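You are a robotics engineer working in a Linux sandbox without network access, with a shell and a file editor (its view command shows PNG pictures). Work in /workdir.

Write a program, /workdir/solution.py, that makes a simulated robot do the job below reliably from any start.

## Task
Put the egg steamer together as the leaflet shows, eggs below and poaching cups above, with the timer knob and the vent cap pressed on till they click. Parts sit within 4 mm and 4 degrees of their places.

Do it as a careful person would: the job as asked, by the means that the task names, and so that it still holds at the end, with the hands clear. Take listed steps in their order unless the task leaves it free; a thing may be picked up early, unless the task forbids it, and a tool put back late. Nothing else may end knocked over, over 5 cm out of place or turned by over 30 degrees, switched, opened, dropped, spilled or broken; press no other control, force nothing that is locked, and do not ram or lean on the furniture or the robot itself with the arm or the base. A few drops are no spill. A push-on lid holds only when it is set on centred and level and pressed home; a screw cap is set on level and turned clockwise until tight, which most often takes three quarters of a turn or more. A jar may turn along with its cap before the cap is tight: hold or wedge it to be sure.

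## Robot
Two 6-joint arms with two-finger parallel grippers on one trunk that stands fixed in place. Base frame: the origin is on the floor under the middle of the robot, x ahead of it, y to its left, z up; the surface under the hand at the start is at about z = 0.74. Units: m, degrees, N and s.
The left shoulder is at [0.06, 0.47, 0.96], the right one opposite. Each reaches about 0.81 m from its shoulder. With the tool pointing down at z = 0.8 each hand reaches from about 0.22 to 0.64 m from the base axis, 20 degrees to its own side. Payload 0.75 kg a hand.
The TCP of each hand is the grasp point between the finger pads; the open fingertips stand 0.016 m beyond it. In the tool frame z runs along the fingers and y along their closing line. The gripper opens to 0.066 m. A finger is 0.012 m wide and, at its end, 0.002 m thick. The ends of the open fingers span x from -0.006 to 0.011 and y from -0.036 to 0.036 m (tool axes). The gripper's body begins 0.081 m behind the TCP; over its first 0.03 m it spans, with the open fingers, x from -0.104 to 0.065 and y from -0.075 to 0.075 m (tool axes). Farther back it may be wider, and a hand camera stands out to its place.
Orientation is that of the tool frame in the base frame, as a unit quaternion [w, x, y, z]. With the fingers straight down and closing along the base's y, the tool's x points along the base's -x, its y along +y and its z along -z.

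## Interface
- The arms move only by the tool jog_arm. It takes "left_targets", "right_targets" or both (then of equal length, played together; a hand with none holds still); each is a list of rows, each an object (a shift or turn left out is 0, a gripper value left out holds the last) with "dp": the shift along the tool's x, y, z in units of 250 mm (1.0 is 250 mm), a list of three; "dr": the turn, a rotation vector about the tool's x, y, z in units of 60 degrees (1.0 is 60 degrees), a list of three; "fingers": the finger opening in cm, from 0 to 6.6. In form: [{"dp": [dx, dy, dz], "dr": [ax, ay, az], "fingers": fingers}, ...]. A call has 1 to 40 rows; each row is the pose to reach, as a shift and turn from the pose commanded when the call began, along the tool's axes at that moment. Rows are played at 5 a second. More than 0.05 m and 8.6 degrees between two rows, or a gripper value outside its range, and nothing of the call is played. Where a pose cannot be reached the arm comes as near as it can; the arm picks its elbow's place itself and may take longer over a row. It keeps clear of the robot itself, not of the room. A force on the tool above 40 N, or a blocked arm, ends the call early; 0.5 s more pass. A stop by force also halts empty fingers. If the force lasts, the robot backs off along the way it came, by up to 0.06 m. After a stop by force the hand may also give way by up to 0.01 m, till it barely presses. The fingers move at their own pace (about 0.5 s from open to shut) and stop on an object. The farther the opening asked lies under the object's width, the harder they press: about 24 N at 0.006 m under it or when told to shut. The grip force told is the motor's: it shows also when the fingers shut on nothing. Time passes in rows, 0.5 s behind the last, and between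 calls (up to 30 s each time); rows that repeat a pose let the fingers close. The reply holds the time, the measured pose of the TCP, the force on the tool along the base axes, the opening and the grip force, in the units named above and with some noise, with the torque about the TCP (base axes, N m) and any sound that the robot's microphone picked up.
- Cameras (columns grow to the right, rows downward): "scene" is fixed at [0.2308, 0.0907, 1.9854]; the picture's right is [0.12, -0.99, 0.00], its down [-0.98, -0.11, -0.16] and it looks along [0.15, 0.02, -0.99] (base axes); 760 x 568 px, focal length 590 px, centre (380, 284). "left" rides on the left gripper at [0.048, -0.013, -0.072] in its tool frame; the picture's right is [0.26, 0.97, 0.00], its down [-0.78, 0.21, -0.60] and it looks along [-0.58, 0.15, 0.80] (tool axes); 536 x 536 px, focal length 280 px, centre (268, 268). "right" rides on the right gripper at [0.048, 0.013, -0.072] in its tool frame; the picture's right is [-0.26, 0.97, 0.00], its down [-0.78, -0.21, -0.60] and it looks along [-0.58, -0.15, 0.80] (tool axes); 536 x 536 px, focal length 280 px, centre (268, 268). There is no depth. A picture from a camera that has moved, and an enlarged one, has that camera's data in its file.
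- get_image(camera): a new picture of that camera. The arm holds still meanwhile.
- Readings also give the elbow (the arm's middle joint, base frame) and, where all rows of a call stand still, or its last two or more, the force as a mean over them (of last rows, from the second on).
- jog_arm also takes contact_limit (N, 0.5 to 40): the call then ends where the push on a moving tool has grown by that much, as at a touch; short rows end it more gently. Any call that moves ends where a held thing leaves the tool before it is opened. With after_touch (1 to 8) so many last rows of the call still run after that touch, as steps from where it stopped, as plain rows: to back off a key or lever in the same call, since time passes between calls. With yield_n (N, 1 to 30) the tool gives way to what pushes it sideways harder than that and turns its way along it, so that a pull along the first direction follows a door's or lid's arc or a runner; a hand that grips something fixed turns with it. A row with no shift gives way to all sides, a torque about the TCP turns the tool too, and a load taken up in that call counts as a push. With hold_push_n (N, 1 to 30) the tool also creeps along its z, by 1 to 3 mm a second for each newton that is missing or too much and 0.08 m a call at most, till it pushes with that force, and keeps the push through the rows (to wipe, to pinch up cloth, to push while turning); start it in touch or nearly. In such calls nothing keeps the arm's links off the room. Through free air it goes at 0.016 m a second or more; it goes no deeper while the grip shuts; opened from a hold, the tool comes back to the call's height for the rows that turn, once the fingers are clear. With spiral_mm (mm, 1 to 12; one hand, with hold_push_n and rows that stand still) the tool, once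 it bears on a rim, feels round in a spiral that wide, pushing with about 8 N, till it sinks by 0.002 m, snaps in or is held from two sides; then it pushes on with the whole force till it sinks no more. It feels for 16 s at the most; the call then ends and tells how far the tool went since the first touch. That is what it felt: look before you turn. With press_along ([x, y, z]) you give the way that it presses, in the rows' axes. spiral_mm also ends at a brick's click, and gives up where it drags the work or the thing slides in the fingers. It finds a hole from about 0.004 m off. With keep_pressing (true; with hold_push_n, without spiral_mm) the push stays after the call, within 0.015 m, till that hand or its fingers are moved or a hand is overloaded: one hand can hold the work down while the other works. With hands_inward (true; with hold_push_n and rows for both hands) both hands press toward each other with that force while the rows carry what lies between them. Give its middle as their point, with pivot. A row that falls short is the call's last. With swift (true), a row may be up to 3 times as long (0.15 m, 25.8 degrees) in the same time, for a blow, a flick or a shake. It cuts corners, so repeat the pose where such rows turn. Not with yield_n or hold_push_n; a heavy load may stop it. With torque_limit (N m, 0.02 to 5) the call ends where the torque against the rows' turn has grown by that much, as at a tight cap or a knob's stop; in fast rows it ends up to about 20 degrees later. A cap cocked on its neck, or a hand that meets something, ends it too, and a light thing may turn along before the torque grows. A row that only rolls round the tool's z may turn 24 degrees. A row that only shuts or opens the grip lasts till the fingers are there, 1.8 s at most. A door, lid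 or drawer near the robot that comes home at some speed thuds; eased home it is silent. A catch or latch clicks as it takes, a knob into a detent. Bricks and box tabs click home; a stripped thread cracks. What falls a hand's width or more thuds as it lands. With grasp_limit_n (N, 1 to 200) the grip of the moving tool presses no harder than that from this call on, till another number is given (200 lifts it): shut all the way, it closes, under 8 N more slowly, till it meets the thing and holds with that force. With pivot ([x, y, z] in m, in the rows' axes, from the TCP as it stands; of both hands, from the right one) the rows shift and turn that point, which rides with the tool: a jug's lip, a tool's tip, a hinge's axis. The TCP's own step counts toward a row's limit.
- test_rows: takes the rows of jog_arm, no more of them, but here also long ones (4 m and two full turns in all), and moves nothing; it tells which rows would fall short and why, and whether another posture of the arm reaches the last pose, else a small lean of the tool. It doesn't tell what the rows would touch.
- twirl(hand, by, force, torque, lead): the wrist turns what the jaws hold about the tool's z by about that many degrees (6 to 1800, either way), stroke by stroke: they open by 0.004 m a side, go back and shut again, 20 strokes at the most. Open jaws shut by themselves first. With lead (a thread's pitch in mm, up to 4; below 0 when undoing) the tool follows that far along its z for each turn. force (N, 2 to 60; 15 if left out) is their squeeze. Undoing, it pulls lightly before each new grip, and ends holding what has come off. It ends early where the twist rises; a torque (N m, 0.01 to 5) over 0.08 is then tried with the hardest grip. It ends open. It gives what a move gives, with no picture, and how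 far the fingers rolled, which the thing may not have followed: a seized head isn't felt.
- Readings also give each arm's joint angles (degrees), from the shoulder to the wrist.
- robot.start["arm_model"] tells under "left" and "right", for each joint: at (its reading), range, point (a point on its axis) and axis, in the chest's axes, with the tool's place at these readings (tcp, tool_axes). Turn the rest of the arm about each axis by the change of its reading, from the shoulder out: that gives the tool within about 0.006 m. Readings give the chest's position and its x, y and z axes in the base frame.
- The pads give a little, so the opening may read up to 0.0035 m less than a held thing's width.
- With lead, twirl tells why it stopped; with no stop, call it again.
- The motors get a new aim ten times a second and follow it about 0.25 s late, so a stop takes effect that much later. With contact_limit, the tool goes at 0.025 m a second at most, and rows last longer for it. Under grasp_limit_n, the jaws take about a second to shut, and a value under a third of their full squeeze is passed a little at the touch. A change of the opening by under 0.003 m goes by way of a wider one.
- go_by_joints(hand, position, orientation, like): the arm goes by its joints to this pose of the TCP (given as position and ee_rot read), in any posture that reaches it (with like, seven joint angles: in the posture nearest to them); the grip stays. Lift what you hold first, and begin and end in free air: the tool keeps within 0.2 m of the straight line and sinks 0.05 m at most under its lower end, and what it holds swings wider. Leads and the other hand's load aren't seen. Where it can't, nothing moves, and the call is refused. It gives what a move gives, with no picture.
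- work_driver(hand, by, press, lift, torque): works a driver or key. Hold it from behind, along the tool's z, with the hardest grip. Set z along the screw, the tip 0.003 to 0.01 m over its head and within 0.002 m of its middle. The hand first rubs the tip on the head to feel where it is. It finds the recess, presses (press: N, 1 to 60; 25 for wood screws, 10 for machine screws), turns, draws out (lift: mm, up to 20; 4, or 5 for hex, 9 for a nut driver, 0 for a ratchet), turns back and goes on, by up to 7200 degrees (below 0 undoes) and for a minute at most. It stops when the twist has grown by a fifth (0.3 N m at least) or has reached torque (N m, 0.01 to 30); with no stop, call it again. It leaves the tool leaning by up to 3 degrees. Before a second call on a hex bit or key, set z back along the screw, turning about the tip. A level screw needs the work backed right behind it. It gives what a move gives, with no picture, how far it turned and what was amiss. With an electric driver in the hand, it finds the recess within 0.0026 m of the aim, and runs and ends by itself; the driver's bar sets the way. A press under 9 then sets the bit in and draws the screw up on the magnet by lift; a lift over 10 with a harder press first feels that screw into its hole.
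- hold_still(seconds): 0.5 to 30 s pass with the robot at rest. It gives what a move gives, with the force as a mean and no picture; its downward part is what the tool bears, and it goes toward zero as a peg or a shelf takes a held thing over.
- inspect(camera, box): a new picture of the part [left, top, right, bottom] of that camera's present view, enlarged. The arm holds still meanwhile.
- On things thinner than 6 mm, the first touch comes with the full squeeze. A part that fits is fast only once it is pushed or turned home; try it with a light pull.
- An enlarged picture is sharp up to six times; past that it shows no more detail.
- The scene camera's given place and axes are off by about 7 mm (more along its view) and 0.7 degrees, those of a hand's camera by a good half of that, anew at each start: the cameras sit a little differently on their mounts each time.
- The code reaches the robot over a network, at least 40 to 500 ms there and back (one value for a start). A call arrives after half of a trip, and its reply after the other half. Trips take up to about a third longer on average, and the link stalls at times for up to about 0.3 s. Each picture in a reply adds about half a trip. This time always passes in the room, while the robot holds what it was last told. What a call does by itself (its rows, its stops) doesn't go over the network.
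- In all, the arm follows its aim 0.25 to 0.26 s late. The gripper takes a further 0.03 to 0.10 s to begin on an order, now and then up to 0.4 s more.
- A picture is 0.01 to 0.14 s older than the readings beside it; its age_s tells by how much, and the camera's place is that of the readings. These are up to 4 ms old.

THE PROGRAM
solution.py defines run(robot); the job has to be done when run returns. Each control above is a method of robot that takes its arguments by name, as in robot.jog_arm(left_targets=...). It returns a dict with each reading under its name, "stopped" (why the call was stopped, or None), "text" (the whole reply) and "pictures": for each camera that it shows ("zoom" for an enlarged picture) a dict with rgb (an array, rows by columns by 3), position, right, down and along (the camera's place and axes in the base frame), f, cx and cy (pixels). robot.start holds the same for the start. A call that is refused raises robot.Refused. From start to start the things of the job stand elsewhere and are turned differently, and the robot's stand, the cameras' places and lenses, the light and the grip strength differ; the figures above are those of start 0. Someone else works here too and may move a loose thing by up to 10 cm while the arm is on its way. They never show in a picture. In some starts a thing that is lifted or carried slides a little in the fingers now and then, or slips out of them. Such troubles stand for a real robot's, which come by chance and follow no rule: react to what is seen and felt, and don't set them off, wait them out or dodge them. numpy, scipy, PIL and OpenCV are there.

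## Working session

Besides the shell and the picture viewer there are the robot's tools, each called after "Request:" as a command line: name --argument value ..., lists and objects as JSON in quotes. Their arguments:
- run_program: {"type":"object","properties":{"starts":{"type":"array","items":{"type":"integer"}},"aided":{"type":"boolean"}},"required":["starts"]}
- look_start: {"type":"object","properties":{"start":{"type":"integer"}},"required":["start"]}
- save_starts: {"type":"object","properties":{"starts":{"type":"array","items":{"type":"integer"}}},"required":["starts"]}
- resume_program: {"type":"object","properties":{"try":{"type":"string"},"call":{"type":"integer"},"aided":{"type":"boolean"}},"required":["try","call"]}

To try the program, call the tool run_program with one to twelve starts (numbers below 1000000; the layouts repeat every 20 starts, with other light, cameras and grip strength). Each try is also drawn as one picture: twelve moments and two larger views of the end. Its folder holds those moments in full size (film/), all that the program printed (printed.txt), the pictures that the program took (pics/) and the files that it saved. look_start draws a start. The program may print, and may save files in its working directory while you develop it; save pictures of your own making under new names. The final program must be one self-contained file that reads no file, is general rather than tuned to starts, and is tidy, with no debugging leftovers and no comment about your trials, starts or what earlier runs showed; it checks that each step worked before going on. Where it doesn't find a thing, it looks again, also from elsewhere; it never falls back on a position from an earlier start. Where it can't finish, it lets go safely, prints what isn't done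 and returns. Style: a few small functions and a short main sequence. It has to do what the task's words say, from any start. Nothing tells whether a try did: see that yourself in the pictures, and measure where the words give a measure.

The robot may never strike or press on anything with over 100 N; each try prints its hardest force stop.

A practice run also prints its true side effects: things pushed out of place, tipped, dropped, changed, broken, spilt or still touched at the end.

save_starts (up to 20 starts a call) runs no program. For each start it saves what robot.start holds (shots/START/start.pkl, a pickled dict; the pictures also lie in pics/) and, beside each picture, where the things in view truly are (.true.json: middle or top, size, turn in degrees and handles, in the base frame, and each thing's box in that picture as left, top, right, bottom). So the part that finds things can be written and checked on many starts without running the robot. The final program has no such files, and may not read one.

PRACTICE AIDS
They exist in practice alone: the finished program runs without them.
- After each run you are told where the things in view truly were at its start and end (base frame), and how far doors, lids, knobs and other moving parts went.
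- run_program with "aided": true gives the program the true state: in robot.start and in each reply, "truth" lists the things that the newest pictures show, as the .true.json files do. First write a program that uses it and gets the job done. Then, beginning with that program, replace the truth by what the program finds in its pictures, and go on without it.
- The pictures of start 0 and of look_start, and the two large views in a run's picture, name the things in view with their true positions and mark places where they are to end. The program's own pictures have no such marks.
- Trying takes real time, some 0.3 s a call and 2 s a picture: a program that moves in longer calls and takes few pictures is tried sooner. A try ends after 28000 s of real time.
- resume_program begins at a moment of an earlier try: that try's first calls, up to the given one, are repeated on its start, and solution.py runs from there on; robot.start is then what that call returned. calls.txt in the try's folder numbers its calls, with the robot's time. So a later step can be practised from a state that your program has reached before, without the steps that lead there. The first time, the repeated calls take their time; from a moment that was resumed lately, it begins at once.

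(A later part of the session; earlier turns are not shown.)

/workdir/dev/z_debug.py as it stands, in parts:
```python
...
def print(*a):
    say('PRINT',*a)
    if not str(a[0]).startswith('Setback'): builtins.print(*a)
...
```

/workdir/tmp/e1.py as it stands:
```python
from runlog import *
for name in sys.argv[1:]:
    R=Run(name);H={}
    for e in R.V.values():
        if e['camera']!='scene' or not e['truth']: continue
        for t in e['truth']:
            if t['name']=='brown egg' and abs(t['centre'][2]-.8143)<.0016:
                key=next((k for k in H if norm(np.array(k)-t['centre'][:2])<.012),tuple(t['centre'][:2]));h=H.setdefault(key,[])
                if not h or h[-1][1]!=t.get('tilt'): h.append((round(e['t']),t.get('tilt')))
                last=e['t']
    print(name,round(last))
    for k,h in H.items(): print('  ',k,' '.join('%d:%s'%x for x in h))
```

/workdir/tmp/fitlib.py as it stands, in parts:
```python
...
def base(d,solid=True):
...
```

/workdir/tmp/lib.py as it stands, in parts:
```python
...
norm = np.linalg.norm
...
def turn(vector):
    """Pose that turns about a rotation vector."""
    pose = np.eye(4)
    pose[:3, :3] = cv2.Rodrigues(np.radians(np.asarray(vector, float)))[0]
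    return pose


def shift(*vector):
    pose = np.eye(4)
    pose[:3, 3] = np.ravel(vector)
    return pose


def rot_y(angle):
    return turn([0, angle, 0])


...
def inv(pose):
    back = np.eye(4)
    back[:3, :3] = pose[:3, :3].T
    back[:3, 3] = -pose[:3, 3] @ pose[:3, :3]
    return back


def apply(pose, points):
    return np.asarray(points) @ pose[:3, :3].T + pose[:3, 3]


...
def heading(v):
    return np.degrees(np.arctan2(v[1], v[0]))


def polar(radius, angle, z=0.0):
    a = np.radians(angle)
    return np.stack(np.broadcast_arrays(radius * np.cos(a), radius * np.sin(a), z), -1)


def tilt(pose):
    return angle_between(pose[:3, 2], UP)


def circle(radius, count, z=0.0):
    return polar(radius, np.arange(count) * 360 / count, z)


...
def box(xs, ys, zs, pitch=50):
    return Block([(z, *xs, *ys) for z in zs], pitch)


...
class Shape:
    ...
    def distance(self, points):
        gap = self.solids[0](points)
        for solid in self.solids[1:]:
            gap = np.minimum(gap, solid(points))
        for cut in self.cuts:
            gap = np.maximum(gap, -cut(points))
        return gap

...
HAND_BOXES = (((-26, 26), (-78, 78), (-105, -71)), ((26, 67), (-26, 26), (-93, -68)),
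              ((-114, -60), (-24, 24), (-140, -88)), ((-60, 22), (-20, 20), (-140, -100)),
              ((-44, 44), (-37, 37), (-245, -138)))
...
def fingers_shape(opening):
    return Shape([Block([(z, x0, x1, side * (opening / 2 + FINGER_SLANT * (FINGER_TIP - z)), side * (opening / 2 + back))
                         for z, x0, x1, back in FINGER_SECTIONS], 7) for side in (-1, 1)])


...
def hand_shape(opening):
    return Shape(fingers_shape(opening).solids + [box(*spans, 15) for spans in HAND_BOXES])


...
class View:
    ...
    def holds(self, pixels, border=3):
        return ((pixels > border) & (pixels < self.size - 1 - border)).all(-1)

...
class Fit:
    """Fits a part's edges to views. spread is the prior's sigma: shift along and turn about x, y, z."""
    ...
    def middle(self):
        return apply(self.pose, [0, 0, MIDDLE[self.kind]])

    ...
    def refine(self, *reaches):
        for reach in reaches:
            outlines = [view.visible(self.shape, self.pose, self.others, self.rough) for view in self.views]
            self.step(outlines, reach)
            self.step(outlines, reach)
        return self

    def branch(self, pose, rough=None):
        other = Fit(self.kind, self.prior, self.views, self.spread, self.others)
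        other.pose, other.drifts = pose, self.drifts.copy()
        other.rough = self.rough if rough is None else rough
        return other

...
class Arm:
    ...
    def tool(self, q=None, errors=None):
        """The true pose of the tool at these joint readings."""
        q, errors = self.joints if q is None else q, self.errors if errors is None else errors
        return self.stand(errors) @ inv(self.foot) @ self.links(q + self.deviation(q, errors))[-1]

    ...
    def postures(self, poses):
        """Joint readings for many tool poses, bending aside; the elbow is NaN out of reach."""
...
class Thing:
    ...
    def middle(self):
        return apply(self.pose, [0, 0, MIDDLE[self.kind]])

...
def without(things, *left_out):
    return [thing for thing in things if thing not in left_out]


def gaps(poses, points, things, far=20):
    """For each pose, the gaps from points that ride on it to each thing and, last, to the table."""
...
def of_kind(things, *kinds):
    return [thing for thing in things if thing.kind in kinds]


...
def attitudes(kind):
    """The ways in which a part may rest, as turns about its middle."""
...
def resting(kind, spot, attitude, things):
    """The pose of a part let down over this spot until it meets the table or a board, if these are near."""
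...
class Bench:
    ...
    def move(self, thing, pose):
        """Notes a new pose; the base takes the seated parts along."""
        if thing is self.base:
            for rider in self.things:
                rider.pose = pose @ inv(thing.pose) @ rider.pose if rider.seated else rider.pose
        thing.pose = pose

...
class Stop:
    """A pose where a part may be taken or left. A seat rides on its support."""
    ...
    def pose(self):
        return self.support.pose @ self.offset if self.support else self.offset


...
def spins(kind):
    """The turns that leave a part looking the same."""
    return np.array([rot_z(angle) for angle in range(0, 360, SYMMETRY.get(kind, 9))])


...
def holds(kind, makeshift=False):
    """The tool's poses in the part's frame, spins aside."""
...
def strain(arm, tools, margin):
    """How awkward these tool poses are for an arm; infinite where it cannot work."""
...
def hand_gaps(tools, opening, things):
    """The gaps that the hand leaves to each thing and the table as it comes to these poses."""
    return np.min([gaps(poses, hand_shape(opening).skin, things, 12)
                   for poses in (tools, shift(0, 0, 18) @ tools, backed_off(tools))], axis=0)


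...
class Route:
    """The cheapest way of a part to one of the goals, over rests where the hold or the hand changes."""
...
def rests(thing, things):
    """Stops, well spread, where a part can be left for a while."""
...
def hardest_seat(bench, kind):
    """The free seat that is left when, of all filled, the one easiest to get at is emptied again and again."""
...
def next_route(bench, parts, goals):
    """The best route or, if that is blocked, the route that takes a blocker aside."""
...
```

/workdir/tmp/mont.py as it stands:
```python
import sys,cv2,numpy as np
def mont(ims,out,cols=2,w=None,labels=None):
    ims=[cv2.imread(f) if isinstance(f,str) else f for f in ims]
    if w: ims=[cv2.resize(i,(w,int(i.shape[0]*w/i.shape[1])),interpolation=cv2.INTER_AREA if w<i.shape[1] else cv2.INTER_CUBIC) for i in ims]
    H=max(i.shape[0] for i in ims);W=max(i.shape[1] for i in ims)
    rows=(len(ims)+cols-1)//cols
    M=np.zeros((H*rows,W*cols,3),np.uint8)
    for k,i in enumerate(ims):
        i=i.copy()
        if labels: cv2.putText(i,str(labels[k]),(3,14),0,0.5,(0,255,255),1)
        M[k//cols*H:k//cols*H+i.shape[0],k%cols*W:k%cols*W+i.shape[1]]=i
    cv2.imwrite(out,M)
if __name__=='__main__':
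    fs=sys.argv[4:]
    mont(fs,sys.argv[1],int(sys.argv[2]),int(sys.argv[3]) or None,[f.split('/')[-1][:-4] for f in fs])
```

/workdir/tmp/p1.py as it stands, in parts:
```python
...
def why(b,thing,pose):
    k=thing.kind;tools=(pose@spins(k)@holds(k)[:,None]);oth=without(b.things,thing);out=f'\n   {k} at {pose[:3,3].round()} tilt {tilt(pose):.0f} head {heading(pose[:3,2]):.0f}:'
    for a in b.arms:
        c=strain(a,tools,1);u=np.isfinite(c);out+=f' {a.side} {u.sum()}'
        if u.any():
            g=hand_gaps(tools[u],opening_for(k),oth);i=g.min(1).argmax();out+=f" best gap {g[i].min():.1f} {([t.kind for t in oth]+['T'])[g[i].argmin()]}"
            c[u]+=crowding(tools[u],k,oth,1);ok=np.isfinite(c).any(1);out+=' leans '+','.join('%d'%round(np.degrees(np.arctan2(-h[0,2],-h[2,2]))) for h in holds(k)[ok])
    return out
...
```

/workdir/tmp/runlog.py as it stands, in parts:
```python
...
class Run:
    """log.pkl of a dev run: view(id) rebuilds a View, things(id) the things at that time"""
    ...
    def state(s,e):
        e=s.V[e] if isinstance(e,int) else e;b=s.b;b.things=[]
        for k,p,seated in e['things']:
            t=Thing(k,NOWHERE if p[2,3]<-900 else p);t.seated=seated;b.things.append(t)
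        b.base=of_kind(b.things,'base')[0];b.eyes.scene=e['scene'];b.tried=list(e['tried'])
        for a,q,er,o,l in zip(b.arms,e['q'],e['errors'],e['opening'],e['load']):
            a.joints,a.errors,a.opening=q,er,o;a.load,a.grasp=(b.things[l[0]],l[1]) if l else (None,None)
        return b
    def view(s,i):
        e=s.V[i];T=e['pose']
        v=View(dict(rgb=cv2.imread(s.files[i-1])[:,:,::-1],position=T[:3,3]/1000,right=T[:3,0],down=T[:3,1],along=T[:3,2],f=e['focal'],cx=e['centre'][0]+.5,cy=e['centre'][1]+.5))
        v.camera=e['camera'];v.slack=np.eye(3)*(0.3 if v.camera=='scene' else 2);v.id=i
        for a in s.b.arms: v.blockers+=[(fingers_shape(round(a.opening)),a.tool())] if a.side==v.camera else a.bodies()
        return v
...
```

```bash
cd /workdir/tmp; python3 e1.py 022_start42 022_start43 022_start46 022_start50 022_start52 022_start53 022_start55 022_start59 | cut -c1-200; for n in 42 43 46 50 52 53 55 59; do echo -n "$n: "; grep -E "STEP" ../runs/022_start$n/out.txt | awk '{printf "%s %s, ", $3, $1}'; grep "CHECK egg" ../runs/022_start$n/out.txt | tail -1; done
```

```text
022_start42 1371
   (0.581, 0.031) 520:1
   (0.547, -0.017) 578:2 896:1
   (0.547, 0.078) 639:1
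   (0.491, 0.001) 732:1
   (0.49, 0.059) 848:6 896:1
022_start43 1675
   (0.63, 0.132) 478:2 532:4 600:2 634:1 659:2 1052:1
   (0.597, 0.086) 659:2 1080:3
   (0.593, 0.18) 729:1
   (0.541, 0.101) 794:5 849:0
   (0.538, 0.161) 1025:3 1080:2
022_start46 1612
   (0.687, -0.151) 502:1
   (0.666, -0.097) 679:1
   (0.607, -0.1) 782:1
   (0.642, -0.189) 882:1
   (0.593, -0.157) 1003:1
022_start50 1322
   (0.563, 0.028) 470:1
   (0.529, -0.019) 535:0
   (0.529, 0.076) 584:1
   (0.473, -0.001) 639:1
   (0.502, 0.049) 691:1
   (0.543, 0.008) 691:3
   (0.458, -0.035) 691:2
   (0.517, -0.044) 691:3 828:0
   (0.449, 0.023) 773:2
022_start52 1948
   (0.672, 0.154) 636:5 684:0
   (0.637, 0.108) 746:2 966:1 1214:2
   (0.638, 0.203) 808:2
   (0.582, 0.127) 934:2 1214:1
   (0.582, 0.187) 1118:8 1173:2 1948:3
022_start53 2675
   (0.63, 0.129) 620:4 755:1 1287:2
   (0.594, 0.084) 832:5 968:0
   (0.594, 0.179) 1026:1
   (0.539, 0.102) 1160:1 1315:2
   (0.537, 0.161) 1287:3 1339:2
022_start55 2216
   (0.668, -0.096) 841:0 970:3 2216:4
   (0.674, -0.154) 908:1
   (0.611, -0.082) 970:8 1042:3 1122:1 2188:2
   (0.619, -0.18) 1182:13 1250:2 1436:1
   (0.581, -0.134) 1360:2 1393:3 1490:1
022_start59 1901
   (0.619, -0.124) 567:3 643:10 703:4 760:5 883:1 1351:2
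   (0.59, -0.081) 760:1 802:0 883:1 1227:0 1351:1
   (0.531, -0.092) 944:9 1007:1 1351:2 1825:3
   (0.58, -0.175) 1125:0
   (0.526, -0.152) 1248:4 1315:1
42: knob 352.5, beaker 399.2, rack 454.6, egg 896.5, ring 954.0, tier 1014.9, cup 1215.2, lid 1276.1, cap 1371.3,  896.5 CHECK egg True [2.3 1.7 1.5 1.9 1.4]
43: knob 309.4, beaker 358.0, rack 408.0, egg 1080.4, ring 1141.5, tier 1244.0, cup 1443.7, lid 1538.3, cap 1675.3, 1080.4 CHECK egg True [3.7 2.6 1.1 3.  1.4]
46: knob 296.3, beaker 336.4, rack 443.3, egg 1002.7, ring 1090.4, tier 1149.9, cup 1371.6, lid 1420.6, cap 1611.6, 1002.7 CHECK egg True [2.9 2.4 1.6 1.4 0.5]
50: knob 307.8, beaker 354.2, rack 407.1, egg 888.3, ring 937.7, tier 989.7, cup 1192.5, lid 1247.2, cap 1321.7,  888.3 CHECK egg True [0.4 3.6 1.8 2.4 1.7]
52: knob 439.6, beaker 493.0, rack 564.9, egg 1259.0, ring 1319.5, tier 1461.5, cup 1714.3, lid 1846.3, cap 1947.6, 1259.0 CHECK egg True [2.8 0.5 3.2 2.9 2.3]
53: knob 372.6, beaker 426.1, rack 481.3, egg 1339.2, ring 1396.0, tier 1494.2, 1339.2 CHECK egg True [0.8 1.7 2.1 2.5 2.7]
55: knob 479.5, beaker 560.4, rack 765.1, egg 1490.0, ring 1603.2, tier 1671.5, cup 2078.4, lid 2129.3, cap 2215.7, 1490.0 CHECK egg True [2.9 3.7 1.5 2.7 2.5]
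59: knob 359.2, beaker 404.1, rack 504.3, egg 1351.2, ring 1456.5, tier 1508.9, cup 1725.9, lid 1788.7, cap 1901.3, 1351.2 CHECK egg True [1.2 2.3 0.9 1.9 0.8]
```

```bash
cd /workdir/tmp; cat data.py | head -30; cat > q1.py <<'E'
from runlog import *
R=Run('022_start59')
e=[p for p in R.picks if p['t']>1780][0];b=R.state(e)
for t in b.things:
    if t.kind in('leaflet','board','tray','cap','base'): print(t.kind,t.pose[:3,3],heading(t.pose[:3,0]))
a=b.arms[1];q=np.array([13.,61,52,16,36,157]);T=a.tool(q);print(T)
print([(t.kind,round(g,1)) for t,g in zip(b.things,gaps([T],hand_shape(47).skin,b.things,60)[0]) if g<60])
for s in HAND_BOXES:
    P=apply(T,box(*s,15).skin) if hasattr(box(*s,15),'skin') else None
    print(s,P.min(0),P.max(0))
print(R.files[456],R.files[457])
E
python3 q1.py
```

```text
import pickle,sys,time,glob,os
os.system('cat /workdir/dev/[a-w]_*.py > /workdir/tmp/lib.py') if not os.environ.get('NOCAT') else 0
from lib import *
import lib
from mont import mont
np.set_printoptions(precision=1,suppress=True,linewidth=200)
KIND={'steamer base':'base','egg rack':'rack','brown egg':'egg','steam ring':'ring','poaching tier':'tier','poaching cup':'cup','domed lid':'lid','water beaker':'beaker','vent cap':'cap'}
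HALF={'rack':31,'egg':28.5,'ring':30,'tier':28,'cup':15,'lid':46.5,'beaker':30,'cap':8,'knob':10}
class Data:
    def __init__(s,n):
        run=sorted(glob.glob(f'/workdir/runs/01[01]_start{n}'))[0];L=pickle.load(open(run+'/log.pkl','rb'));s.end=L[-1];s.P=L[:-1];s.start=s.end['start']
        fs=sorted(glob.glob(run+'/pics/*.png'),key=lambda f:int(f.split('/')[-1].split('_')[0]))[3:];assert len(fs)==len(s.P)
        for e,f in zip(s.P,fs): e['file']=f
        if n==25: s.P[-1]['errors']=pickle.load(open('/workdir/tmp/err25.pkl','rb')) if os.path.exists('/workdir/tmp/err25.pkl') else s.P[-1]['errors']
        s.arms=[Arm(s,x) for x in('left','right')];s.G=s.end['gauge'];s.base=Thing('base',s.end['base'])
        s.truth=[dict(t,kind=KIND[t['name']],c=apply(s.G,np.array(t['centre'])*1000)) for t in s.tag('whole2')[0]['truth'] if t['name'] in KIND]
    def tag(s,t): return [e for e in s.P if e['tag']==t]
    def view(s,e):
        v=View(dict(e['pic'],rgb=cv2.imread(e['file'])[:,:,::-1]))
        for a,q,er,o in zip(s.arms,e['q'],s.P[-1]['errors'],e['opening']):
            a.joints,a.errors,a.opening=q,er,o
            if a.side==e['cam']: v.pose=a.tool()@a.lens();v.blockers.append((fingers_shape(round(o)),a.tool()))
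            else: v.blockers+=a.bodies()
        if e['cam']=='scene': v.pose=s.end['scene']
        return v
def draw(v,items,gain=1):
    im=np.uint8(np.clip((v.rgb-8)*gain,0,255))[:,:,::-1].copy()
    for kind,pose,*o in items:
        rows=v.visible(SHAPES[kind],pose,*o)
        for p in v.project(apply(pose,rows[:,:3])): cv2.circle(im,tuple(np.int32(p*16)),12,(0,255,0),-1,cv2.LINE_AA,4)
base [ 562.1 -117.3  740.1] -89.18399997095833
leaflet [740.5  23.4 740. ] -5.965699035092887
tray [406.3 -77.  740. ] -0.38914933838481064
board [508.  227.5 740. ] -0.07425366320040822
board [ 507.  -470.5  740. ] -0.10216768037176849
cap [ 703.2 -269.2  739.6] 2.694949090208607
[[   0.7    0.5    0.5  698.8]
 [   0.4   -0.9    0.3 -278. ]
 [   0.6    0.    -0.8  768.9]
 [   0.     0.     0.     1. ]]
[('base', np.float64(15.5)), ('leaflet', np.float64(59.9)), ('board', np.float64(28.5)), ('tier', np.float64(38.2)), ('lid', np.float64(43.9)), ('ring', np.float64(44.4)), ('beaker', np.float64(0.6)), ('cap', np.float64(4.2)), ('knob', np.float64(59.2)), ('egg', np.float64(59.7))]
((-26, 26), (-78, 78), (-105, -71)) [ 590.7 -384.9  813.1] [ 721.  -218.4  870.8]
((26, 67), (-26, 26), (-93, -68)) [ 659.5 -315.2  839.8] [ 726.8 -246.4  883.5]
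((-114, -60), (-24, 24), (-140, -88)) [ 536.2 -383.   778.4] [ 624.1 -305.1  851.8]
((-60, 22), (-20, 20), (-140, -100)) [ 577.3 -357.5  818.5] [ 675.7 -278.5  897.5]
((-44, 44), (-37, 37), (-245, -138)) [ 529.3 -394.1  858.9] [ 681.3 -264.9  997. ]
/workdir/runs/022_start59/pics/1023_zoom.png /workdir/runs/022_start59/pics/1035_scene.png
```

```bash
cd /workdir; cat dev/b_shape.py; cd tmp; python3 -c "
from data import *
print(len(hand_shape(47).skin),len(fingers_shape(47).skin),[len(box(*s,15).skin) for s in HAND_BOXES])"
```

```text
# ---------------------------------------------------------------- shapes

class Lathe:
    """Solid of revolution from a closed (radius, height) outline, kept as a distance table."""
    CELL = 0.2
    PAD = 25.0

    def __init__(self, outline, at=(0, 0)):
        outline = np.array(outline, float)
        self.at = np.array(at, float)
        self.low = np.array([0.0, outline[:, 1].min() - self.PAD])
        self.high = outline.max(0) + self.PAD
        columns, rows = ((self.high - self.low) / self.CELL).astype(int) + 2
        solid = np.zeros((rows, columns), np.uint8)
        cv2.fillPoly(solid, [np.int32((outline - self.low) / self.CELL * 16)], 1, shift=4)
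        self.table = self.CELL * (cv2.distanceTransform(1 - solid, cv2.DIST_L2, 0)
                                  - cv2.distanceTransform(solid, cv2.DIST_L2, 0) + solid)
        pitch = max(7, outline[:, 0].max() / 5)
        corners = cv2.approxPolyDP(np.float32(outline), 0.3, True)[:, 0]
        self.skin = np.vstack([circle(r, int(2 * np.pi * r / pitch) + 1, z) + [*at, 0]
                               for r, z in subdivided([*corners, corners[0]], 1.5 * pitch)[1:]])

    def __call__(self, p):
        r, z = np.hypot(p[..., 0] - self.at[0], p[..., 1] - self.at[1]), p[..., 2]
        near_r, near_z = np.minimum(r, self.high[0]), np.clip(z, self.low[1], self.high[1])
        row = ((near_z - self.low[1]) / self.CELL + 0.5).astype(int)
        column = (near_r / self.CELL + 0.5).astype(int)
        return self.table[row, column] + np.hypot(r - near_r, z - near_z)


class Block:
    """Convex solid through rectangular sections (z, x0, x1, y0, y1)."""

    def __init__(self, sections, pitch=50):
        corners = [(x, y, z) for z, x0, x1, y0, y1 in sections for x in (x0, x1) for y in (y0, y1)]
        self.planes = np.unique(ConvexHull(corners).equations.round(4), axis=0)
        self.skin = np.vstack([subdivided([(x0, y0, z), (x1, y0, z), (x1, y1, z), (x0, y1, z), (x0, y0, z)], pitch)[1:]
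                               for z, x0, x1, y0, y1 in subdivided(sections, pitch)])

    def __call__(self, p):
        return (p @ self.planes[:, :3].T + self.planes[:, 3]).max(-1)


def box(xs, ys, zs, pitch=50):
    return Block([(z, *xs, *ys) for z in zs], pitch)


def rod(radius, bottom, top, at=(0, 0)):
    return Lathe([(0, bottom), (radius, bottom), (radius, top), (0, top)], at)


# An edge maps the eye's place to rows of: point, tangent, outward direction, colour cue.
# The cue weighs the step in log RGB from the outer to the inner side; it has to come out positive.

ANY = (0, 0, 0)
LIGHTER = (6, 6, 6)
REDDER = (5, -5, 0)
BLUER = (-8, 0, 8)
GREYER = (-16, 0, 16)


def edge_rows(points, tangents, outward, cue):
    return np.hstack(np.broadcast_arrays(points, tangents, outward, np.array(cue, float)))


def rim(radius, z, cue, out=(1, 0), at=(0, 0)):
    """A level circle; out is its outward direction as (radial, vertical)."""
    angles = np.linspace(0, 360, int(14 * np.sqrt(round(radius))), endpoint=False)
    rows = edge_rows(polar(radius, angles, z) + [at[0], at[1], 0], polar(1, angles + 90),
                     polar(out[0], angles, out[1]), cue)
    return lambda eye: rows


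def hole(radius, z, cue, at=(0, 0)):
    return rim(radius, z, cue, (-1, 0), at)


def line(a, b, cue=ANY, out=UP):
    a, b = np.array(a, float), np.array(b, float)
    count = int(3 * np.sqrt(round(norm(b - a)))) + 1
    rows = edge_rows(a + (np.arange(count)[:, None] + 0.5) / count * (b - a), unit(b - a), out, cue)
    return lambda eye: rows


def flanks(radius, bottom, top, cue, at=(0, 0)):
    """The two contour lines of an upright cylinder."""
    centre = np.array([at[0], at[1], 0.0])

    def edge(eye):
        eye = eye - centre
        if norm(eye[:2]) < 1.02 * radius:
            return np.empty((0, 12))
        angles = heading(eye) + np.degrees(np.arccos(radius / norm(eye[:2]))) * np.array([1, -1])
        return np.vstack([line(centre + polar(radius, a, bottom), centre + polar(radius, a, top),
                               cue, polar(1, a))(eye) for a in angles])
    return edge


def contour(profile, cue, count=120):
    """The outline of a convex solid of revolution."""
    profile = np.array(profile, float)
    cloud = polar(profile[:, :1], np.arange(0, 360, 4), profile[:, 1:]).reshape(-1, 3)
    middle = cloud.mean(0)

    def edge(eye):
        rays = (cloud - eye) @ swing(UP, middle - eye)[:3, :3]
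        flat = np.float32(1000 * rays[:, :2] / np.maximum(rays[:, 2:], 1))
        order = cv2.convexHull(flat, returnPoints=False).ravel()
        order = np.r_[order, order[0]]
        run = np.r_[0, np.cumsum(norm(np.diff(flat[order], axis=0), axis=1))]

        def along(offset):
            stations = (np.arange(count) + offset) % count / count * run[-1]
            return np.stack([np.interp(stations, run, c) for c in cloud[order].T], -1)
        points = along(0)
        return edge_rows(points, unit(unit(along(0.7) - eye) - unit(along(-0.7) - eye)),
                         unit(points - middle), cue)
    return edge


class Shape:
    """Solids less cuts, with the bold edges that find it in a picture and the details that pin it down."""

    def __init__(self, solids, edges=(), details=(), cuts=(), clear=False):
        self.solids, self.edges, self.details, self.cuts, self.clear = solids, edges, details, cuts, clear
        self.skin = np.vstack([solid.skin for solid in solids])
        self.centre = (self.skin.min(0) + self.skin.max(0)) / 2
        self.radius = norm(self.skin - self.centre, axis=1).max()

    def distance(self, points):
        gap = self.solids[0](points)
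        for solid in self.solids[1:]:
            gap = np.minimum(gap, solid(points))
        for cut in self.cuts:
            gap = np.maximum(gap, -cut(points))
        return gap

    def outline(self, eye, rough):
        return np.vstack([edge(eye) for edge in (self.edges if rough else [*self.edges, *self.details])])

    def hides(self, points, eye, margin=-0.3):
        """Which of the points this solid hides from the eye."""
        rays, towards = unit(eye - points), self.centre - points
        nearest = (rays * towards).sum(1)
        half = np.sqrt(np.maximum((self.radius + 3) ** 2 - (towards ** 2).sum(1) + nearest ** 2, 0))
        run, end = np.maximum(nearest - half, 0.8), np.minimum(nearest + half, norm(eye - points, axis=1) - 15)
        hidden = np.zeros(len(points), bool)
        active = np.flatnonzero((run < end) & (not self.clear))
        for step in range(50):
            if not len(active):
                break
            gap = self.distance(points[active] + rays[active] * run[active, None])
            gap -= np.minimum(margin, 0.2 * run[active] - 0.3 - max(margin, 0))
            hidden[active] = gap < 0
            run[active] += np.maximum(gap, 0.6 + 0.02 * step)
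            active = active[(gap >= 0) & (run[active] < end[active])]
        return hidden


996 484 [120, 42, 80, 72, 198]
```

```bash
cd /workdir/tmp; cat > q1.py <<'E'
from runlog import *
R=Run('022_start59')
e=[p for p in R.picks if p['t']>1780][0];b=R.state(e)
cap=of_kind(b.things,'cap')[0]
r=next_route(b,[cap],[hardest_seat(b,'cap')]);T=r.legs[0].first;print(r.cost,T,r.legs[0].arm.postures(T))
dense=[box(*s,2).skin for s in HAND_BOXES]
for P in [hand_shape(35).skin,fingers_shape(47).skin]+dense:
    print([(t.kind,float(round(g,1))) for t,g in zip(b.things,gaps([T],P,b.things,20)[0]) if g<20])
E
python3 q1.py; cat p1.py
```

```text
25.53768200464991 [[   0.7    0.5    0.5  697.1]
 [   0.4   -0.9    0.3 -273. ]
 [   0.6   -0.    -0.8  756.8]
 [   0.     0.     0.     1. ]] [ 13.2  62.5  51.6  18.1  35.2 155.3]
[('base', 9.6), ('board', 15.6), ('beaker', 2.4), ('cap', 3.6)]
[('base', 7.9), ('beaker', 8.4), ('cap', 9.6)]
[('beaker', -0.6)]
[]
[('board', 15.6)]
[]
[]
from data import *
KN=pickle.load(open('knobs.pkl','rb'))
class B: pass
def bench_of(n):
    d=Data(n);b=B();b.arms=d.arms;b.tried=[]
    for a,e in zip(d.arms,d.P[-1]['errors']): a.errors=e
    b.things=[Thing('trunk',np.eye(4))]+[Thing(*f) for f in pickle.load(open(f'furn{n}.pkl','rb'))]+[Thing(k,p) for k,p in pickle.load(open(f'fine{n}.pkl','rb')) if k not in FURNITURE]
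    b.base=of_kind(b.things,'base')[0]
    return b
def why(b,thing,pose):
    k=thing.kind;tools=(pose@spins(k)@holds(k)[:,None]);oth=without(b.things,thing);out=f'\n   {k} at {pose[:3,3].round()} tilt {tilt(pose):.0f} head {heading(pose[:3,2]):.0f}:'
    for a in b.arms:
        c=strain(a,tools,1);u=np.isfinite(c);out+=f' {a.side} {u.sum()}'
        if u.any():
            g=hand_gaps(tools[u],opening_for(k),oth);i=g.min(1).argmax();out+=f" best gap {g[i].min():.1f} {([t.kind for t in oth]+['T'])[g[i].argmin()]}"
            c[u]+=crowding(tools[u],k,oth,1);ok=np.isfinite(c).any(1);out+=' leans '+','.join('%d'%round(np.degrees(np.arctan2(-h[0,2],-h[2,2]))) for h in holds(k)[ok])
    return out
def lean(T): return 180-tilt(T)
if __name__=='__main__':
  for n in map(int,sys.argv[1:]):
    b=bench_of(n);s='';t0=time.time();legs=0
    for it in range(5):
        sh=[e for e in of_kind(b.things,'egg') if is_shaky(e,of_kind(b.things,'tray')[0])]
        if not sh: break
        egg=min(sh,key=lambda e:e.middle[0])
        try: r=next_route(b,[egg],[x for x in rests(egg,b.things) if tilt(x.pose)<1])
        except Setback as e: s+=' SECURE FAIL';break
        L=r.legs[0];legs+=1;s+=' [%s]%s%d/%d=%.0f%s'%(r.thing.kind,L.arm.side[0],lean(L.first),lean(L.last),r.cost-6,'' if r.margin==1 else '(m%s)'%r.margin);r.thing.pose=L.stop.pose
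    for kind in SEATS:
        s+=f' {kind}:'
        for it in range(14):
            loose=[t for t in of_kind(b.things,kind) if not t.seated]
            if not loose: break
            free=[x for x in seats(kind,b.things) if all(norm((x.pose-t.pose)[:3,3])>15 for t in of_kind(b.things,kind))]
            free=[hardest_seat(b,kind)]
            try: r=next_route(b,loose,free)
            except NoWay as e:
                if not hasattr(b,'home'):
                    b.home=b.base.pose;b.move=lambda t,p:Bench.move(b,t,p)
                    def sl(b,t,g):
                        r=Route(b,t,[Stop(t.pose)],[],.6);print('slide',(g-t.pose)[:2,3],r.cost,[(L.arm.side,L.first[:3,3],lean(L.first)) for L in r.legs]);b.move(t,g)
                    lib.slide=sl;make_room(b,loose[0]);continue
                s+=" FAIL "+str(e)+why(b,loose[0],loose[0].pose)+why(b,loose[0],free[0].pose)+'\n';loose[0].pose=free[0].pose;loose[0].seated=True;continue
            L=r.legs[0];legs+=1;s+=' %s%s%d/%d%s'%('['+r.thing.kind+']' if r.thing.kind!=kind else '',L.arm.side[0],lean(L.first),lean(L.last),'=%.0f'%(r.cost-6) if L.stop.support else '~' if tilt(L.stop.pose)>9 else '>')
            s+='' if r.margin==1 else '(m%s)'%r.margin;r.thing.pose=L.stop.pose;r.thing.seated=L.stop.support is not None
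        if kind in('egg','cup','cap'):
            t=of_kind(b.things,SEATS[kind][0])[0];r=Route(b,t,[Stop(t.pose@rot_z(4))],[],.6);s+=' SL%.0f'%(r.cost-6)
    print(n,legs,round(time.time()-t0),s,flush=True)
```

```bash
cd /workdir/tmp; cat >> q1.py <<'E'
bk=of_kind(b.things,'beaker')[0];rimpts=apply(bk.pose,circle(20,24,60))
for dz in(0,8,12.7):
    T2=shift(1,1.1,dz)@T;P=apply(inv(T2),rimpts);d=hand_shape(47).distance(P);k=np.argsort(d)[:3];print(dz,d[k],P[k].tolist())
    P=apply(inv(T2),apply(b.base.pose,box((80,162),(-62,62),(3,34),2).skin));d=hand_shape(47).distance(P);k=np.argsort(d)[:1];print('  base',d[k],P[k])
print(P.shape, apply(inv(T2),rimpts).round().tolist())
E
python3 q1.py | tail -7 | sed -E 's/([0-9]\.[0-9])[0-9]+/\1/g'; grep -n "^ *98[0-9]\|^ *99[0-2]" ../runs/022_start59/calls.txt | head -14 | cut -c1-200
```

```text
0 [-14.6 -12.1 -11.6] [[-11.3, -61.4, -86.3], [-9.1, -65.9, -84.8], [-14.4, -57.7, -88.3]]
  base [9.7] [[-32.5 -57.4 -41.8]]
8 [-8.7 -7.2 -7.1] [[-15.8, -61.3, -79.6], [-13.6, -65.8, -78.2], [-18.9, -57.6, -81.7]]
  base [15.7] [[-35.4 -60.7 -34.1]]
12.7 [-4.8 -4.5 -3.3] [[-18.4, -61.2, -75.8], [-21.5, -57.6, -77.8], [-16.2, -65.7, -74.3]]
  base [19.3] [[-37.3 -62.4 -29.7]]
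(3570, 3) [[-18.0, -61.0, -76.0], [-16.0, -66.0, -74.0], [-15.0, -71.0, -74.0], [-15.0, -76.0, -74.0], [-16.0, -81.0, -74.0], [-18.0, -86.0, -76.0], [-21.0, -89.0, -78.0], [-25.0, -92.0, -80.0], [-29.0, -93.0, -83.0], [-34.0, -93.0, -86.0], [-38.0, -92.0, -89.0], [-42.0, -89.0, -91.0], [-45.0, -86.0, -93.0], [-47.0, -81.0, -95.0], [-48.0, -76.0, -96.0], [-48.0, -71.0, -96.0], [-47.0, -66.0, -95.0], [-45.0, -61.0, -93.0], [-42.0, -58.0, -91.0], [-38.0, -55.0, -89.0], [-34.0, -54.0, -86.0], [-30.0, -54.0, -83.0], [-25.0, -55.0, -80.0], [-22.0, -58.0, -78.0]]
980:980 1802.0 s inspect
981:981 1805.1 s jog_arm
982:982 1806.9 s jog_arm
983:983 1808.8 s jog_arm
984:984 1810.6 s jog_arm
985:985 1812.0 s jog_arm
986:986 1813.3 s jog_arm
987:987 1814.5 s jog_arm
988:988 1816.3 s jog_arm
989:989 1817.2 s go_by_joints
990:990 1824.5 s jog_arm
991:991 1825.3 s go_by_joints
992:992 1825.4 s get_image
```

```bash
cd /workdir/tmp; cat > q2.py <<'E'
from runlog import *
from p1 import why
R=Run('022_start41')
for t0 in(190,270,460,815):
    e=[p for p in R.picks if p['t']>t0][0];b=R.state(e)
    egg=min(of_kind(b.things,'egg'),key=lambda t:norm(t.middle-[467,-74,763]))
    print(e['t'],egg.middle,tilt(egg.pose),why(b,egg,egg.pose),[Route(b,egg,[Stop(egg.pose)],[],m).cost for m in(1,.6,.3,0)])
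print([(t.kind,t.middle.round()) for t in b.things if norm(t.middle-egg.middle)<150])
R=Run('022_start51')
e=R.V[394];b=R.state(e)
egg=min(of_kind(b.things,'egg'),key=lambda t:norm(t.middle-[614,-3,812]))
print([(t.middle.round(),t.seated) for t in of_kind(b.things,'egg')])
print(e['t'],egg.middle,tilt(egg.pose),why(b,egg,egg.pose),[Route(b,egg,[Stop(egg.pose)],[],m).cost for m in(1,.6,.3,0)])
print(hardest_seat(b,'egg').pose[:3,3])
for g in of_kind(b.things,'egg'): print(g.middle,[Route(b,g,[hardest_seat(b,'egg')],rests(g,b.things),m).cost for m in(1,.3)] if not g.seated else '')
for t in of_kind(b.things,'egg'): t.seated=False
print([Route(b,egg,[Stop(egg.pose)],[],m).cost for m in(1,.6,.3,0)])
E
python3 q2.py; python3 mont.py m.png 2 760 ../runs/022_start41/film/$(ls ../runs/022_start41/film | sed -n 4p) $(ls ../runs/022_start51/pics/*scene.png | sort -t/ -k5 -n | tail -1)
```

```text
198.3 [444.4 -85.2 778.7] 0.8833079980143734 
   egg at [444. -85. 751.] tilt 1 head -56: left 226 best gap 12.0 trunk leans -63,-60,-57,-54,-51,-48,-45,-42,-39,-36,-33,-30,-27,-24,24,27,30,33,36,39,42,45,48,51 right 1016 best gap 12.0 trunk leans -66,-63,-60,-57,-54,-51,-48,-45,-42,-39,-36,-33,-30,-27,-24,-21,-18,-15,-12,-9,-6,-3,0,3,6,9,12,15,18,21,24,27,30,33,36,39,42,45,48,51 [np.float64(7.476708298755899), np.float64(7.476708298755899), np.float64(7.476708298755899), np.float64(7.476708298755899)]
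280.0 [492.8 -71.8 760. ] 89.18185821805186 
   egg at [ 490. -100.  760.] tilt 89 head 84: left 42 best gap -7.1 base leans  right 202 best gap -5.7 base leans  [np.float64(inf), np.float64(inf), np.float64(inf), np.float64(285.76306297255917)]
465.5 [492.8 -71.8 760. ] 89.18185821805186 
   egg at [ 490. -100.  760.] tilt 89 head 84: left 42 best gap -6.9 base leans  right 202 best gap -5.5 base leans  [np.float64(inf), np.float64(inf), np.float64(inf), np.float64(280.49149279325695)]
822.0 [492.8 -71.8 760. ] 89.18185821805186 
   egg at [ 490. -100.  760.] tilt 89 head 84: left 42 best gap -6.9 base leans  right 202 best gap -5.5 base leans  [np.float64(inf), np.float64(inf), np.float64(inf), np.float64(278.82202616905863)]
[('beaker', array([612., -60., 793.])), ('cap', array([ 382., -152.,  759.])), ('knob', array([547., -59., 784.])), ('egg', array([537.,  40., 814.])), ('egg', array([493., -72., 760.])), ('egg', array([593.,  21., 814.]))]
[(array([615.,  -3., 812.]), False), (array([ 414., -102.,  780.]), False), (array([584., -58., 814.]), True), (array([572.,  37., 814.]), False), (array([527., -46., 814.]), True)]
1446.7 [614.5  -2.9 811.7] 78.07078006039569 
   egg at [597. -24. 806.] tilt 78 head 50: left 0 right 52 best gap -3.4 rack leans  [np.float64(inf), np.float64(inf), np.float64(inf), np.float64(inf)]
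[613.   -6.4 786. ]
[614.5  -2.9 811.7] [np.float64(inf), np.float64(inf)]
[ 413.5 -102.3  780.2] [np.float64(inf), np.float64(60.81170144597863)]
[584.2 -57.8 814. ] 
[572.1  36.8 814. ] [np.float64(inf), np.float64(55.83860013197622)]
[526.7 -46.4 814.1] 
[np.float64(inf), np.float64(105.78122935466213), np.float64(111.54247386472815), np.float64(132.168071285468)]
```

View /workdir/tmp/m.png

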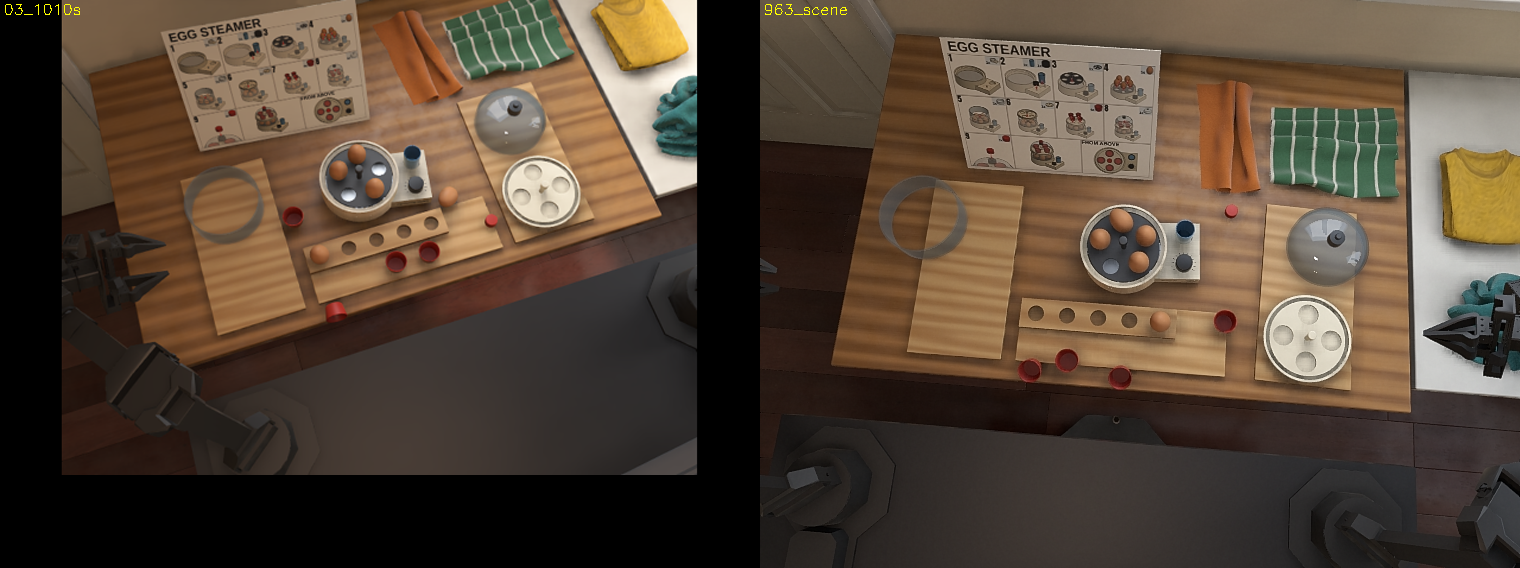

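```bash
cd /workdir/tmp; cat > q3.py <<'E'
from runlog import *
def test(b,egg):
    oth=without(b.things,egg)
    for depth in(7,11):
      for skew in(90,80,100):
        H=shift(0,0,28.5)@turn([skew,0,0])@shift(-2.4,0,-depth)
        H=np.array([shift(0,0,28.5)@turn([s,0,0])@rot_y(l)@shift(-2.4,0,-depth) for s in(skew,-skew) for l in range(0,360,15)])
        tools=(egg.pose@spins('egg')@H[:,None]).reshape(-1,4,4);out=f'depth {depth} skew {skew}'
        for a in b.arms:
            c=strain(a,tools,.6);u=np.isfinite(c);out+=f' {a.side} {u.sum()}'
            if u.any():
                g=hand_gaps(tools[u],63,oth);i=g.min(1).argmax();out+=f" best gap {g[i].min():.1f} {([t.kind for t in oth]+['T'])[g[i].argmin()]} lean {180-tilt(tools[u][i]):.0f}"
        print(out)
R=Run('022_start41');b=R.state([p for p in R.picks if p['t']>460][0]);test(b,min(of_kind(b.things,'egg'),key=lambda t:norm(t.middle-[467,-74,763])))
R=Run('022_start50');b=R.state([p for p in R.picks if p['t']>635][0]);e=[t for t in of_kind(b.things,'egg') if not t.seated][0];print(e.middle,tilt(e.pose),heading(e.pose[:3,2]));test(b,e)
R=Run('022_start51');b=R.state(R.V[394]);print();test(b,min(of_kind(b.things,'egg'),key=lambda t:norm(t.middle-[614,-3,812])))
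E
python3 q3.py; cd ..; grep -h -B3 "PRINT Setback: stopped" runs/0{18,19,22}_start*/out.txt | grep -E "PLACE|PRINT|grip" | sed -E 's/  +/ /g' | cut -c1-110
```

```text
depth 7 skew 90 left 0 right 368 best gap 10.2 T lean 12
depth 7 skew 80 left 58 best gap 5.6 T lean 37 right 372 best gap 11.0 T lean 1
depth 7 skew 100 left 58 best gap 5.6 T lean 37 right 372 best gap 11.0 T lean 1
depth 11 skew 90 left 0 right 368 best gap 12.0 trunk lean 36
depth 11 skew 80 left 68 best gap 8.8 T lean 37 right 372 best gap 12.0 trunk lean 39
depth 11 skew 100 left 68 best gap 8.8 T lean 37 right 372 best gap 12.0 trunk lean 39
[648.7  37.6 767.9] 1.271531313539328 -50.035803952533705
depth 7 skew 90 left 0 right 0
depth 7 skew 80 left 0 right 0
depth 7 skew 100 left 0 right 0
depth 11 skew 90 left 0 right 0
depth 11 skew 80 left 0 right 0
depth 11 skew 100 left 0 right 0

depth 7 skew 90 left 80 best gap -4.8 rack lean 54 right 0
depth 7 skew 80 left 79 best gap -3.8 rack lean 50 right 0
depth 7 skew 100 left 79 best gap -3.8 rack lean 50 right 0
depth 11 skew 90 left 80 best gap -5.4 rack lean 57 right 0
depth 11 skew 80 left 81 best gap -3.3 rack lean 44 right 0
depth 11 skew 100 left 81 best gap -3.3 rack lean 44 right 0
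 763.5 grip 0 ->40.2 17.4
 765.4 PLACE egg seat [485. -5. 788.] tilt 0 lean 54 call 449
 768.3 PRINT Setback: stopped in row 10 (right hand): the held thing left the tool; the commanded pose is now 
1946.2 grip 0 ->45.9 20.5
1948.0 PLACE cup seat [579. 23. 858.] tilt 0 lean 60 call 1088
1950.5 PRINT Setback: stopped in row 9 (right hand): the held thing left the tool; the commanded pose is now t
 556.6 grip 0 ->40.4 15.3
 558.4 PLACE egg seat [628. 87. 788.] tilt 0 lean 60 call 311
 560.7 PRINT Setback: stopped in row 9 (left hand): the held thing left the tool; the commanded pose is now th
 275.0 PLACE knob seat [ 545. -144. 774.] tilt 0 lean 20 call 144
 281.9 PRINT Setback: stopped in row 30 (right hand): the held thing left the tool; the commanded pose is now 
1431.5 grip 0 ->39.1 15.8
1433.3 PLACE egg rest [411. 93. 752.] tilt 0 lean 36 call 808
1436.4 PRINT Setback: stopped in row 8 (right hand): the held thing left the tool; the commanded pose is now t
 503.1 grip 0 ->40.3 16.8
 505.6 PRINT Setback: stopped in row 6 (left hand): the held thing left the tool; the commanded pose is now th
 535.9 grip 0 ->40.3 16.4
 537.8 PLACE egg seat [622. 135. 787.] tilt 0 lean 24 call 268
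 540.6 PRINT Setback: stopped in row 9 (left hand): the held thing left the tool; the commanded pose is now th
```

```bash
cd /workdir/tmp; cat > e11.py <<'E'
# estimated egg tilt at the last check against the true one at the end
from runlog import *
rows=[]
for d in sorted(glob.glob('/workdir/runs/%s_start*'%sys.argv[1])):
    R=Run(d.split('/')[-1]);e=R.V[max(R.V)];b=R.state(e)
    if not e['truth'] or not of_kind(b.things,'tier')[0].seated: continue
    for g in of_kind(b.things,'egg'):
        t=min((t for t in e['truth'] if t['name']=='brown egg'),key=lambda t:norm(np.array(t['centre'])*1000-g.middle))
        rows.append((tilt(g.pose),t.get('tilt',0)))
rows=np.array(sorted(rows))
for lo in np.arange(0,3.2,.4): print('%.1f'%lo,rows[(rows[:,0]>=lo)&(rows[:,0]<lo+.4),1].astype(int))
E
python3 e11.py '0[12][92]'
cat > q4.py <<'E'
from runlog import *
R=Run('022_start53');b=R.state(405);V=[R.view(i) for i in(405,406,407)]
cup=[t for t in of_kind(b.things,'cup') if not t.seated][0];oth=without(b.things,cup)
f=Fit('cup',cup.pose,V,[20,20,6,20,20,20],oth).refine(20,12,6,4,2);print('guess',f.score,f.scores,tilt(f.pose),heading(f.pose[:3,2]),f.middle,cup.middle)
for a in attitudes('cup'):
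    f=Fit('cup',resting('cup',cup.middle,a,oth),V,[20,20,6,20,20,20],oth);g=f.branch(f.pose,rough=True).refine(36,20,10);h=g.branch(g.pose,rough=False).refine(20,12,6,4,2)
    print('%4.0f %4.0f -> %.2f %4.0f %4.0f -> %.2f %4.0f %4.0f'%(tilt(a),heading(a[:3,2]),g.score,tilt(g.pose),heading(g.pose[:3,2]),h.score,tilt(h.pose),heading(h.pose[:3,2])),h.counts)
R=Run('022_start50');b=R.state([p for p in R.picks if p['t']>635][0]);e=[t for t in of_kind(b.things,'egg') if not t.seated][0];p=b.base.pose
for d in(22,26,30,34,38):
    c=[]
    for o in polar(d,np.arange(180,271,15)):
        b.move(b.base,shift(o)@p);c.append(Route(b,e,[Stop(e.pose)],[],.3).cost if gaps([b.base.pose],b.base.shape.skin,[t for t in without(b.things,b.base) if not t.seated])[0,:-1].min()>6 else -1)
    print(d,np.array(c))
E
python3 q4.py
```

```text
guess 0.5586602459464263 [0.5 0.7 0.6] 80.57824269088617 -43.94598045960143 [384.6 430.5 772. ] [383.3 429.3 771.8]
   0    0 -> 0.32   18 -121 -> 0.11   20 -117 [195.  41. 170.]
  25  -90 -> 0.33   19 -118 -> 0.11   19 -117 [195.  41. 170.]
  25   -0 -> 0.29    9  -77 -> 0.12   12 -106 [195.  47. 168.]
  25   90 -> 0.25   46   98 -> 0.12   51  104 [172.  44. 110.]
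  25  180 -> 0.31   20 -130 -> 0.11   19 -118 [195.  41. 170.]
  85  -90 -> 0.25   79  -80 -> 0.13   79  -64 [180.  27. 195.]
  85  -30 -> 0.62   88  -43 -> 0.39   91  -42 [141.  31. 169.]
  85   30 -> 0.54  100   35 -> 0.43  105   34 [124.  24. 112.]
  85   90 -> 0.26   98   98 -> 0.16   96  110 [127.  28.  93.]
  85  150 -> 0.36   86  138 -> 0.22   86  138 [182.  37. 119.]
  85 -150 -> 0.28   88 -152 -> 0.12   87 -153 [175.  18. 159.]
 170  -90 -> 0.27  172  127 -> 0.22  167  137 [106.  25. 122.]
 170   -0 -> 0.24  173   79 -> 0.12  175  119 [130.  18. 124.]
 170   90 -> 0.25  173   37 -> 0.13  175  112 [130.  18. 126.]
 170  180 -> 0.27  173  123 -> 0.19  167  137 [130.  25. 123.]
22 [ -1.   -1.   -1.   -1.   57.2 137.4   inf]
26 [-1.  -1.  -1.  -1.  85.3 60.4  inf]
30 [-1.  -1.  -1.  -1.  -1.   inf 99.2]
34 [ -1.   -1.   -1.   -1.   -1.    inf 117.7]
38 [-1.  -1.  -1.  -1.  -1.  64.4  inf]Traceback (most recent call last):
  File "/workdir/tmp/e11.py", line 5, in <module>
    R=Run(d.split('/')[-1]);e=R.V[max(R.V)];b=R.state(e)
  File "/workdir/tmp/runlog.py", line 6, in __init__
    with open(s.dir+'/log.pkl','rb') as f:
         ~~~~^^^^^^^^^^^^^^^^^^^^^^^
FileNotFoundError: [Errno 2] No such file or directory: '/workdir/runs/012_start10/log.pkl'
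```

```bash
cd /workdir/tmp; python3 e11.py '019'; python3 e11.py 022
cat > q5.py <<'E'
from runlog import *
R=Run('022_start50')
for t0 in(0,400):
  b=R.state([p for p in R.picks if p['t']>t0][0]);e=min(of_kind(b.things,'egg'),key=lambda t:norm(t.middle-[648,37,768]));p=b.base.pose;print(e.middle,p[:3,3],[Route(b,e,[Stop(e.pose)],[],m).cost for m in(1,.6,.3,0)])
  oth=without(b.things,e);H=np.array([*holds('egg'),*holds('egg',True)]);tools=(e.pose@spins('egg')@H[:,None]).reshape(-1,4,4)
  for a in b.arms:
    c=strain(a,tools,.3);u=np.isfinite(c);print(a.side,u.sum())
    if u.any():
        g=hand_gaps(tools[u],45,oth)
        for i in np.argsort(-g.min(1))[:6]: print('  ',a.postures(tools[u][i]).round(),'lean %.0f'%(180-tilt(tools[u][i])),[(k,float(round(x,1))) for k,x in zip([t.kind for t in oth]+['T'],g[i]) if x<8])
  for d in(14,22,30,38):
    c=[]
    for o in polar(d,np.arange(90,301,15)):
        b.move(b.base,shift(o)@p);c.append(Route(b,e,[Stop(e.pose)],[],.3).cost if gaps([b.base.pose],b.base.shape.skin,[t for t in without(b.things,b.base) if not t.seated])[0,:-1].min()>6 else -1)
    print(d,np.array(c).round())
print([(t.kind,t.middle.round().tolist()) for t in b.things if norm(t.middle-p[:3,3])<260])
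E
python3 q5.py
```

```text
0.0 [1 1]
0.4 [1 1 0 1 1 0]
0.8 [0 1 1 1 0 2 2 2 1]
1.2 [1 0 1]
1.6 [2 4 1 2]
2.0 [3]
2.4 []
2.8 []
0.0 [0 0 2 0 1]
0.4 [2 1 1 0]
0.8 [1 0 1 1 1 1 1 0 1 2 1 2]
1.2 [1 1 1 3 1 1 1 1]
1.6 [1 1 2 2 2 1 3 1 3 0 2 1]
2.0 [2 2 2 2 3 1 2 2 1]
2.4 [3 3 1 4]
2.8 [3]
[648.7  37.6 767.9] [502.1  28.3 740.2] [np.float64(inf), np.float64(inf), np.float64(inf), np.float64(inf)]
left 145
   [-37.  70.  38.  19.  27. -28.] lean 50 [('base', -2.2)]
   [-34.  69.  40.  -2.  24.  -1.] lean 50 [('base', -3.6)]
   [-37.  68.  43.  27.  22. -36.] lean 53 [('base', -5.4)]
   [-34.  69.  40.  -2.  24.  -1.] lean 50 [('base', -5.6)]
   [-29.  70.  45. -71.  24.  79.] lean 59 [('base', -5.8)]
   [-28.  70.  47. -82.  24.  90.] lean 62 [('base', -6.0)]
right 0
14 [inf inf inf inf inf -1. -1. -1. inf inf inf inf inf inf inf]
22 [inf inf inf -1. -1. -1. -1. -1. -1. -1. 55. -1. -1. -1. inf]
30 [inf inf -1. -1. -1. -1. -1. -1. -1. -1. -1. -1. -1. -1. -1.]
38 [-1. inf -1. -1. -1. -1. -1. -1. -1. -1. -1. -1. -1. -1. -1.]
[648.7  37.6 767.9] [502.2  28.3 740.2] [np.float64(inf), np.float64(inf), np.float64(inf), np.float64(inf)]
left 145
   [-37.  70.  38.  19.  27. -28.] lean 50 [('base', -2.2), ('rack', 0.6)]
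   [-34.  69.  40.  -2.  24.  -1.] lean 50 [('base', -3.6), ('rack', 0.8)]
   [-37.  68.  43.  27.  22. -36.] lean 53 [('base', -5.4), ('rack', -1.6)]
   [-34.  69.  40.  -2.  24.  -1.] lean 50 [('base', -5.8), ('rack', -1.8)]
   [-29.  70.  45. -71.  24.  79.] lean 59 [('base', -6.0), ('rack', -1.0)]
   [-29.  70.  44. -69.  25.  76.] lean 59 [('base', -6.0), ('rack', 0.0)]
right 0
14 [inf inf inf inf inf -1. -1. -1. inf inf inf inf inf inf inf]
22 [ inf  inf  inf  -1.  -1.  -1.  -1.  -1.  -1.  -1.  55. 104.  inf  inf  inf]
30 [inf inf -1. -1. -1. -1. -1. -1. -1. -1. -1. inf 74. inf inf]
38 [-1. inf -1. -1. -1. -1. -1. -1. -1. -1. -1. 52. inf inf inf]
[('base', [521.0, -5.0, 790.0]), ('leaflet', [712.0, 139.0, 745.0]), ('tray', [362.0, 75.0, 755.0]), ('rack', [522.0, -5.0, 800.0]), ('beaker', [554.0, -134.0, 793.0]), ('cup', [268.0, 38.0, 766.0]), ('cup', [295.0, 130.0, 766.0]), ('cap', [507.0, -212.0, 748.0]), ('knob', [490.0, -132.0, 784.0]), ('egg', [416.0, 164.0, 765.0]), ('egg', [361.0, 9.0, 781.0]), ('egg', [649.0, 38.0, 768.0]), ('egg', [551.0, 170.0, 768.0])]
```

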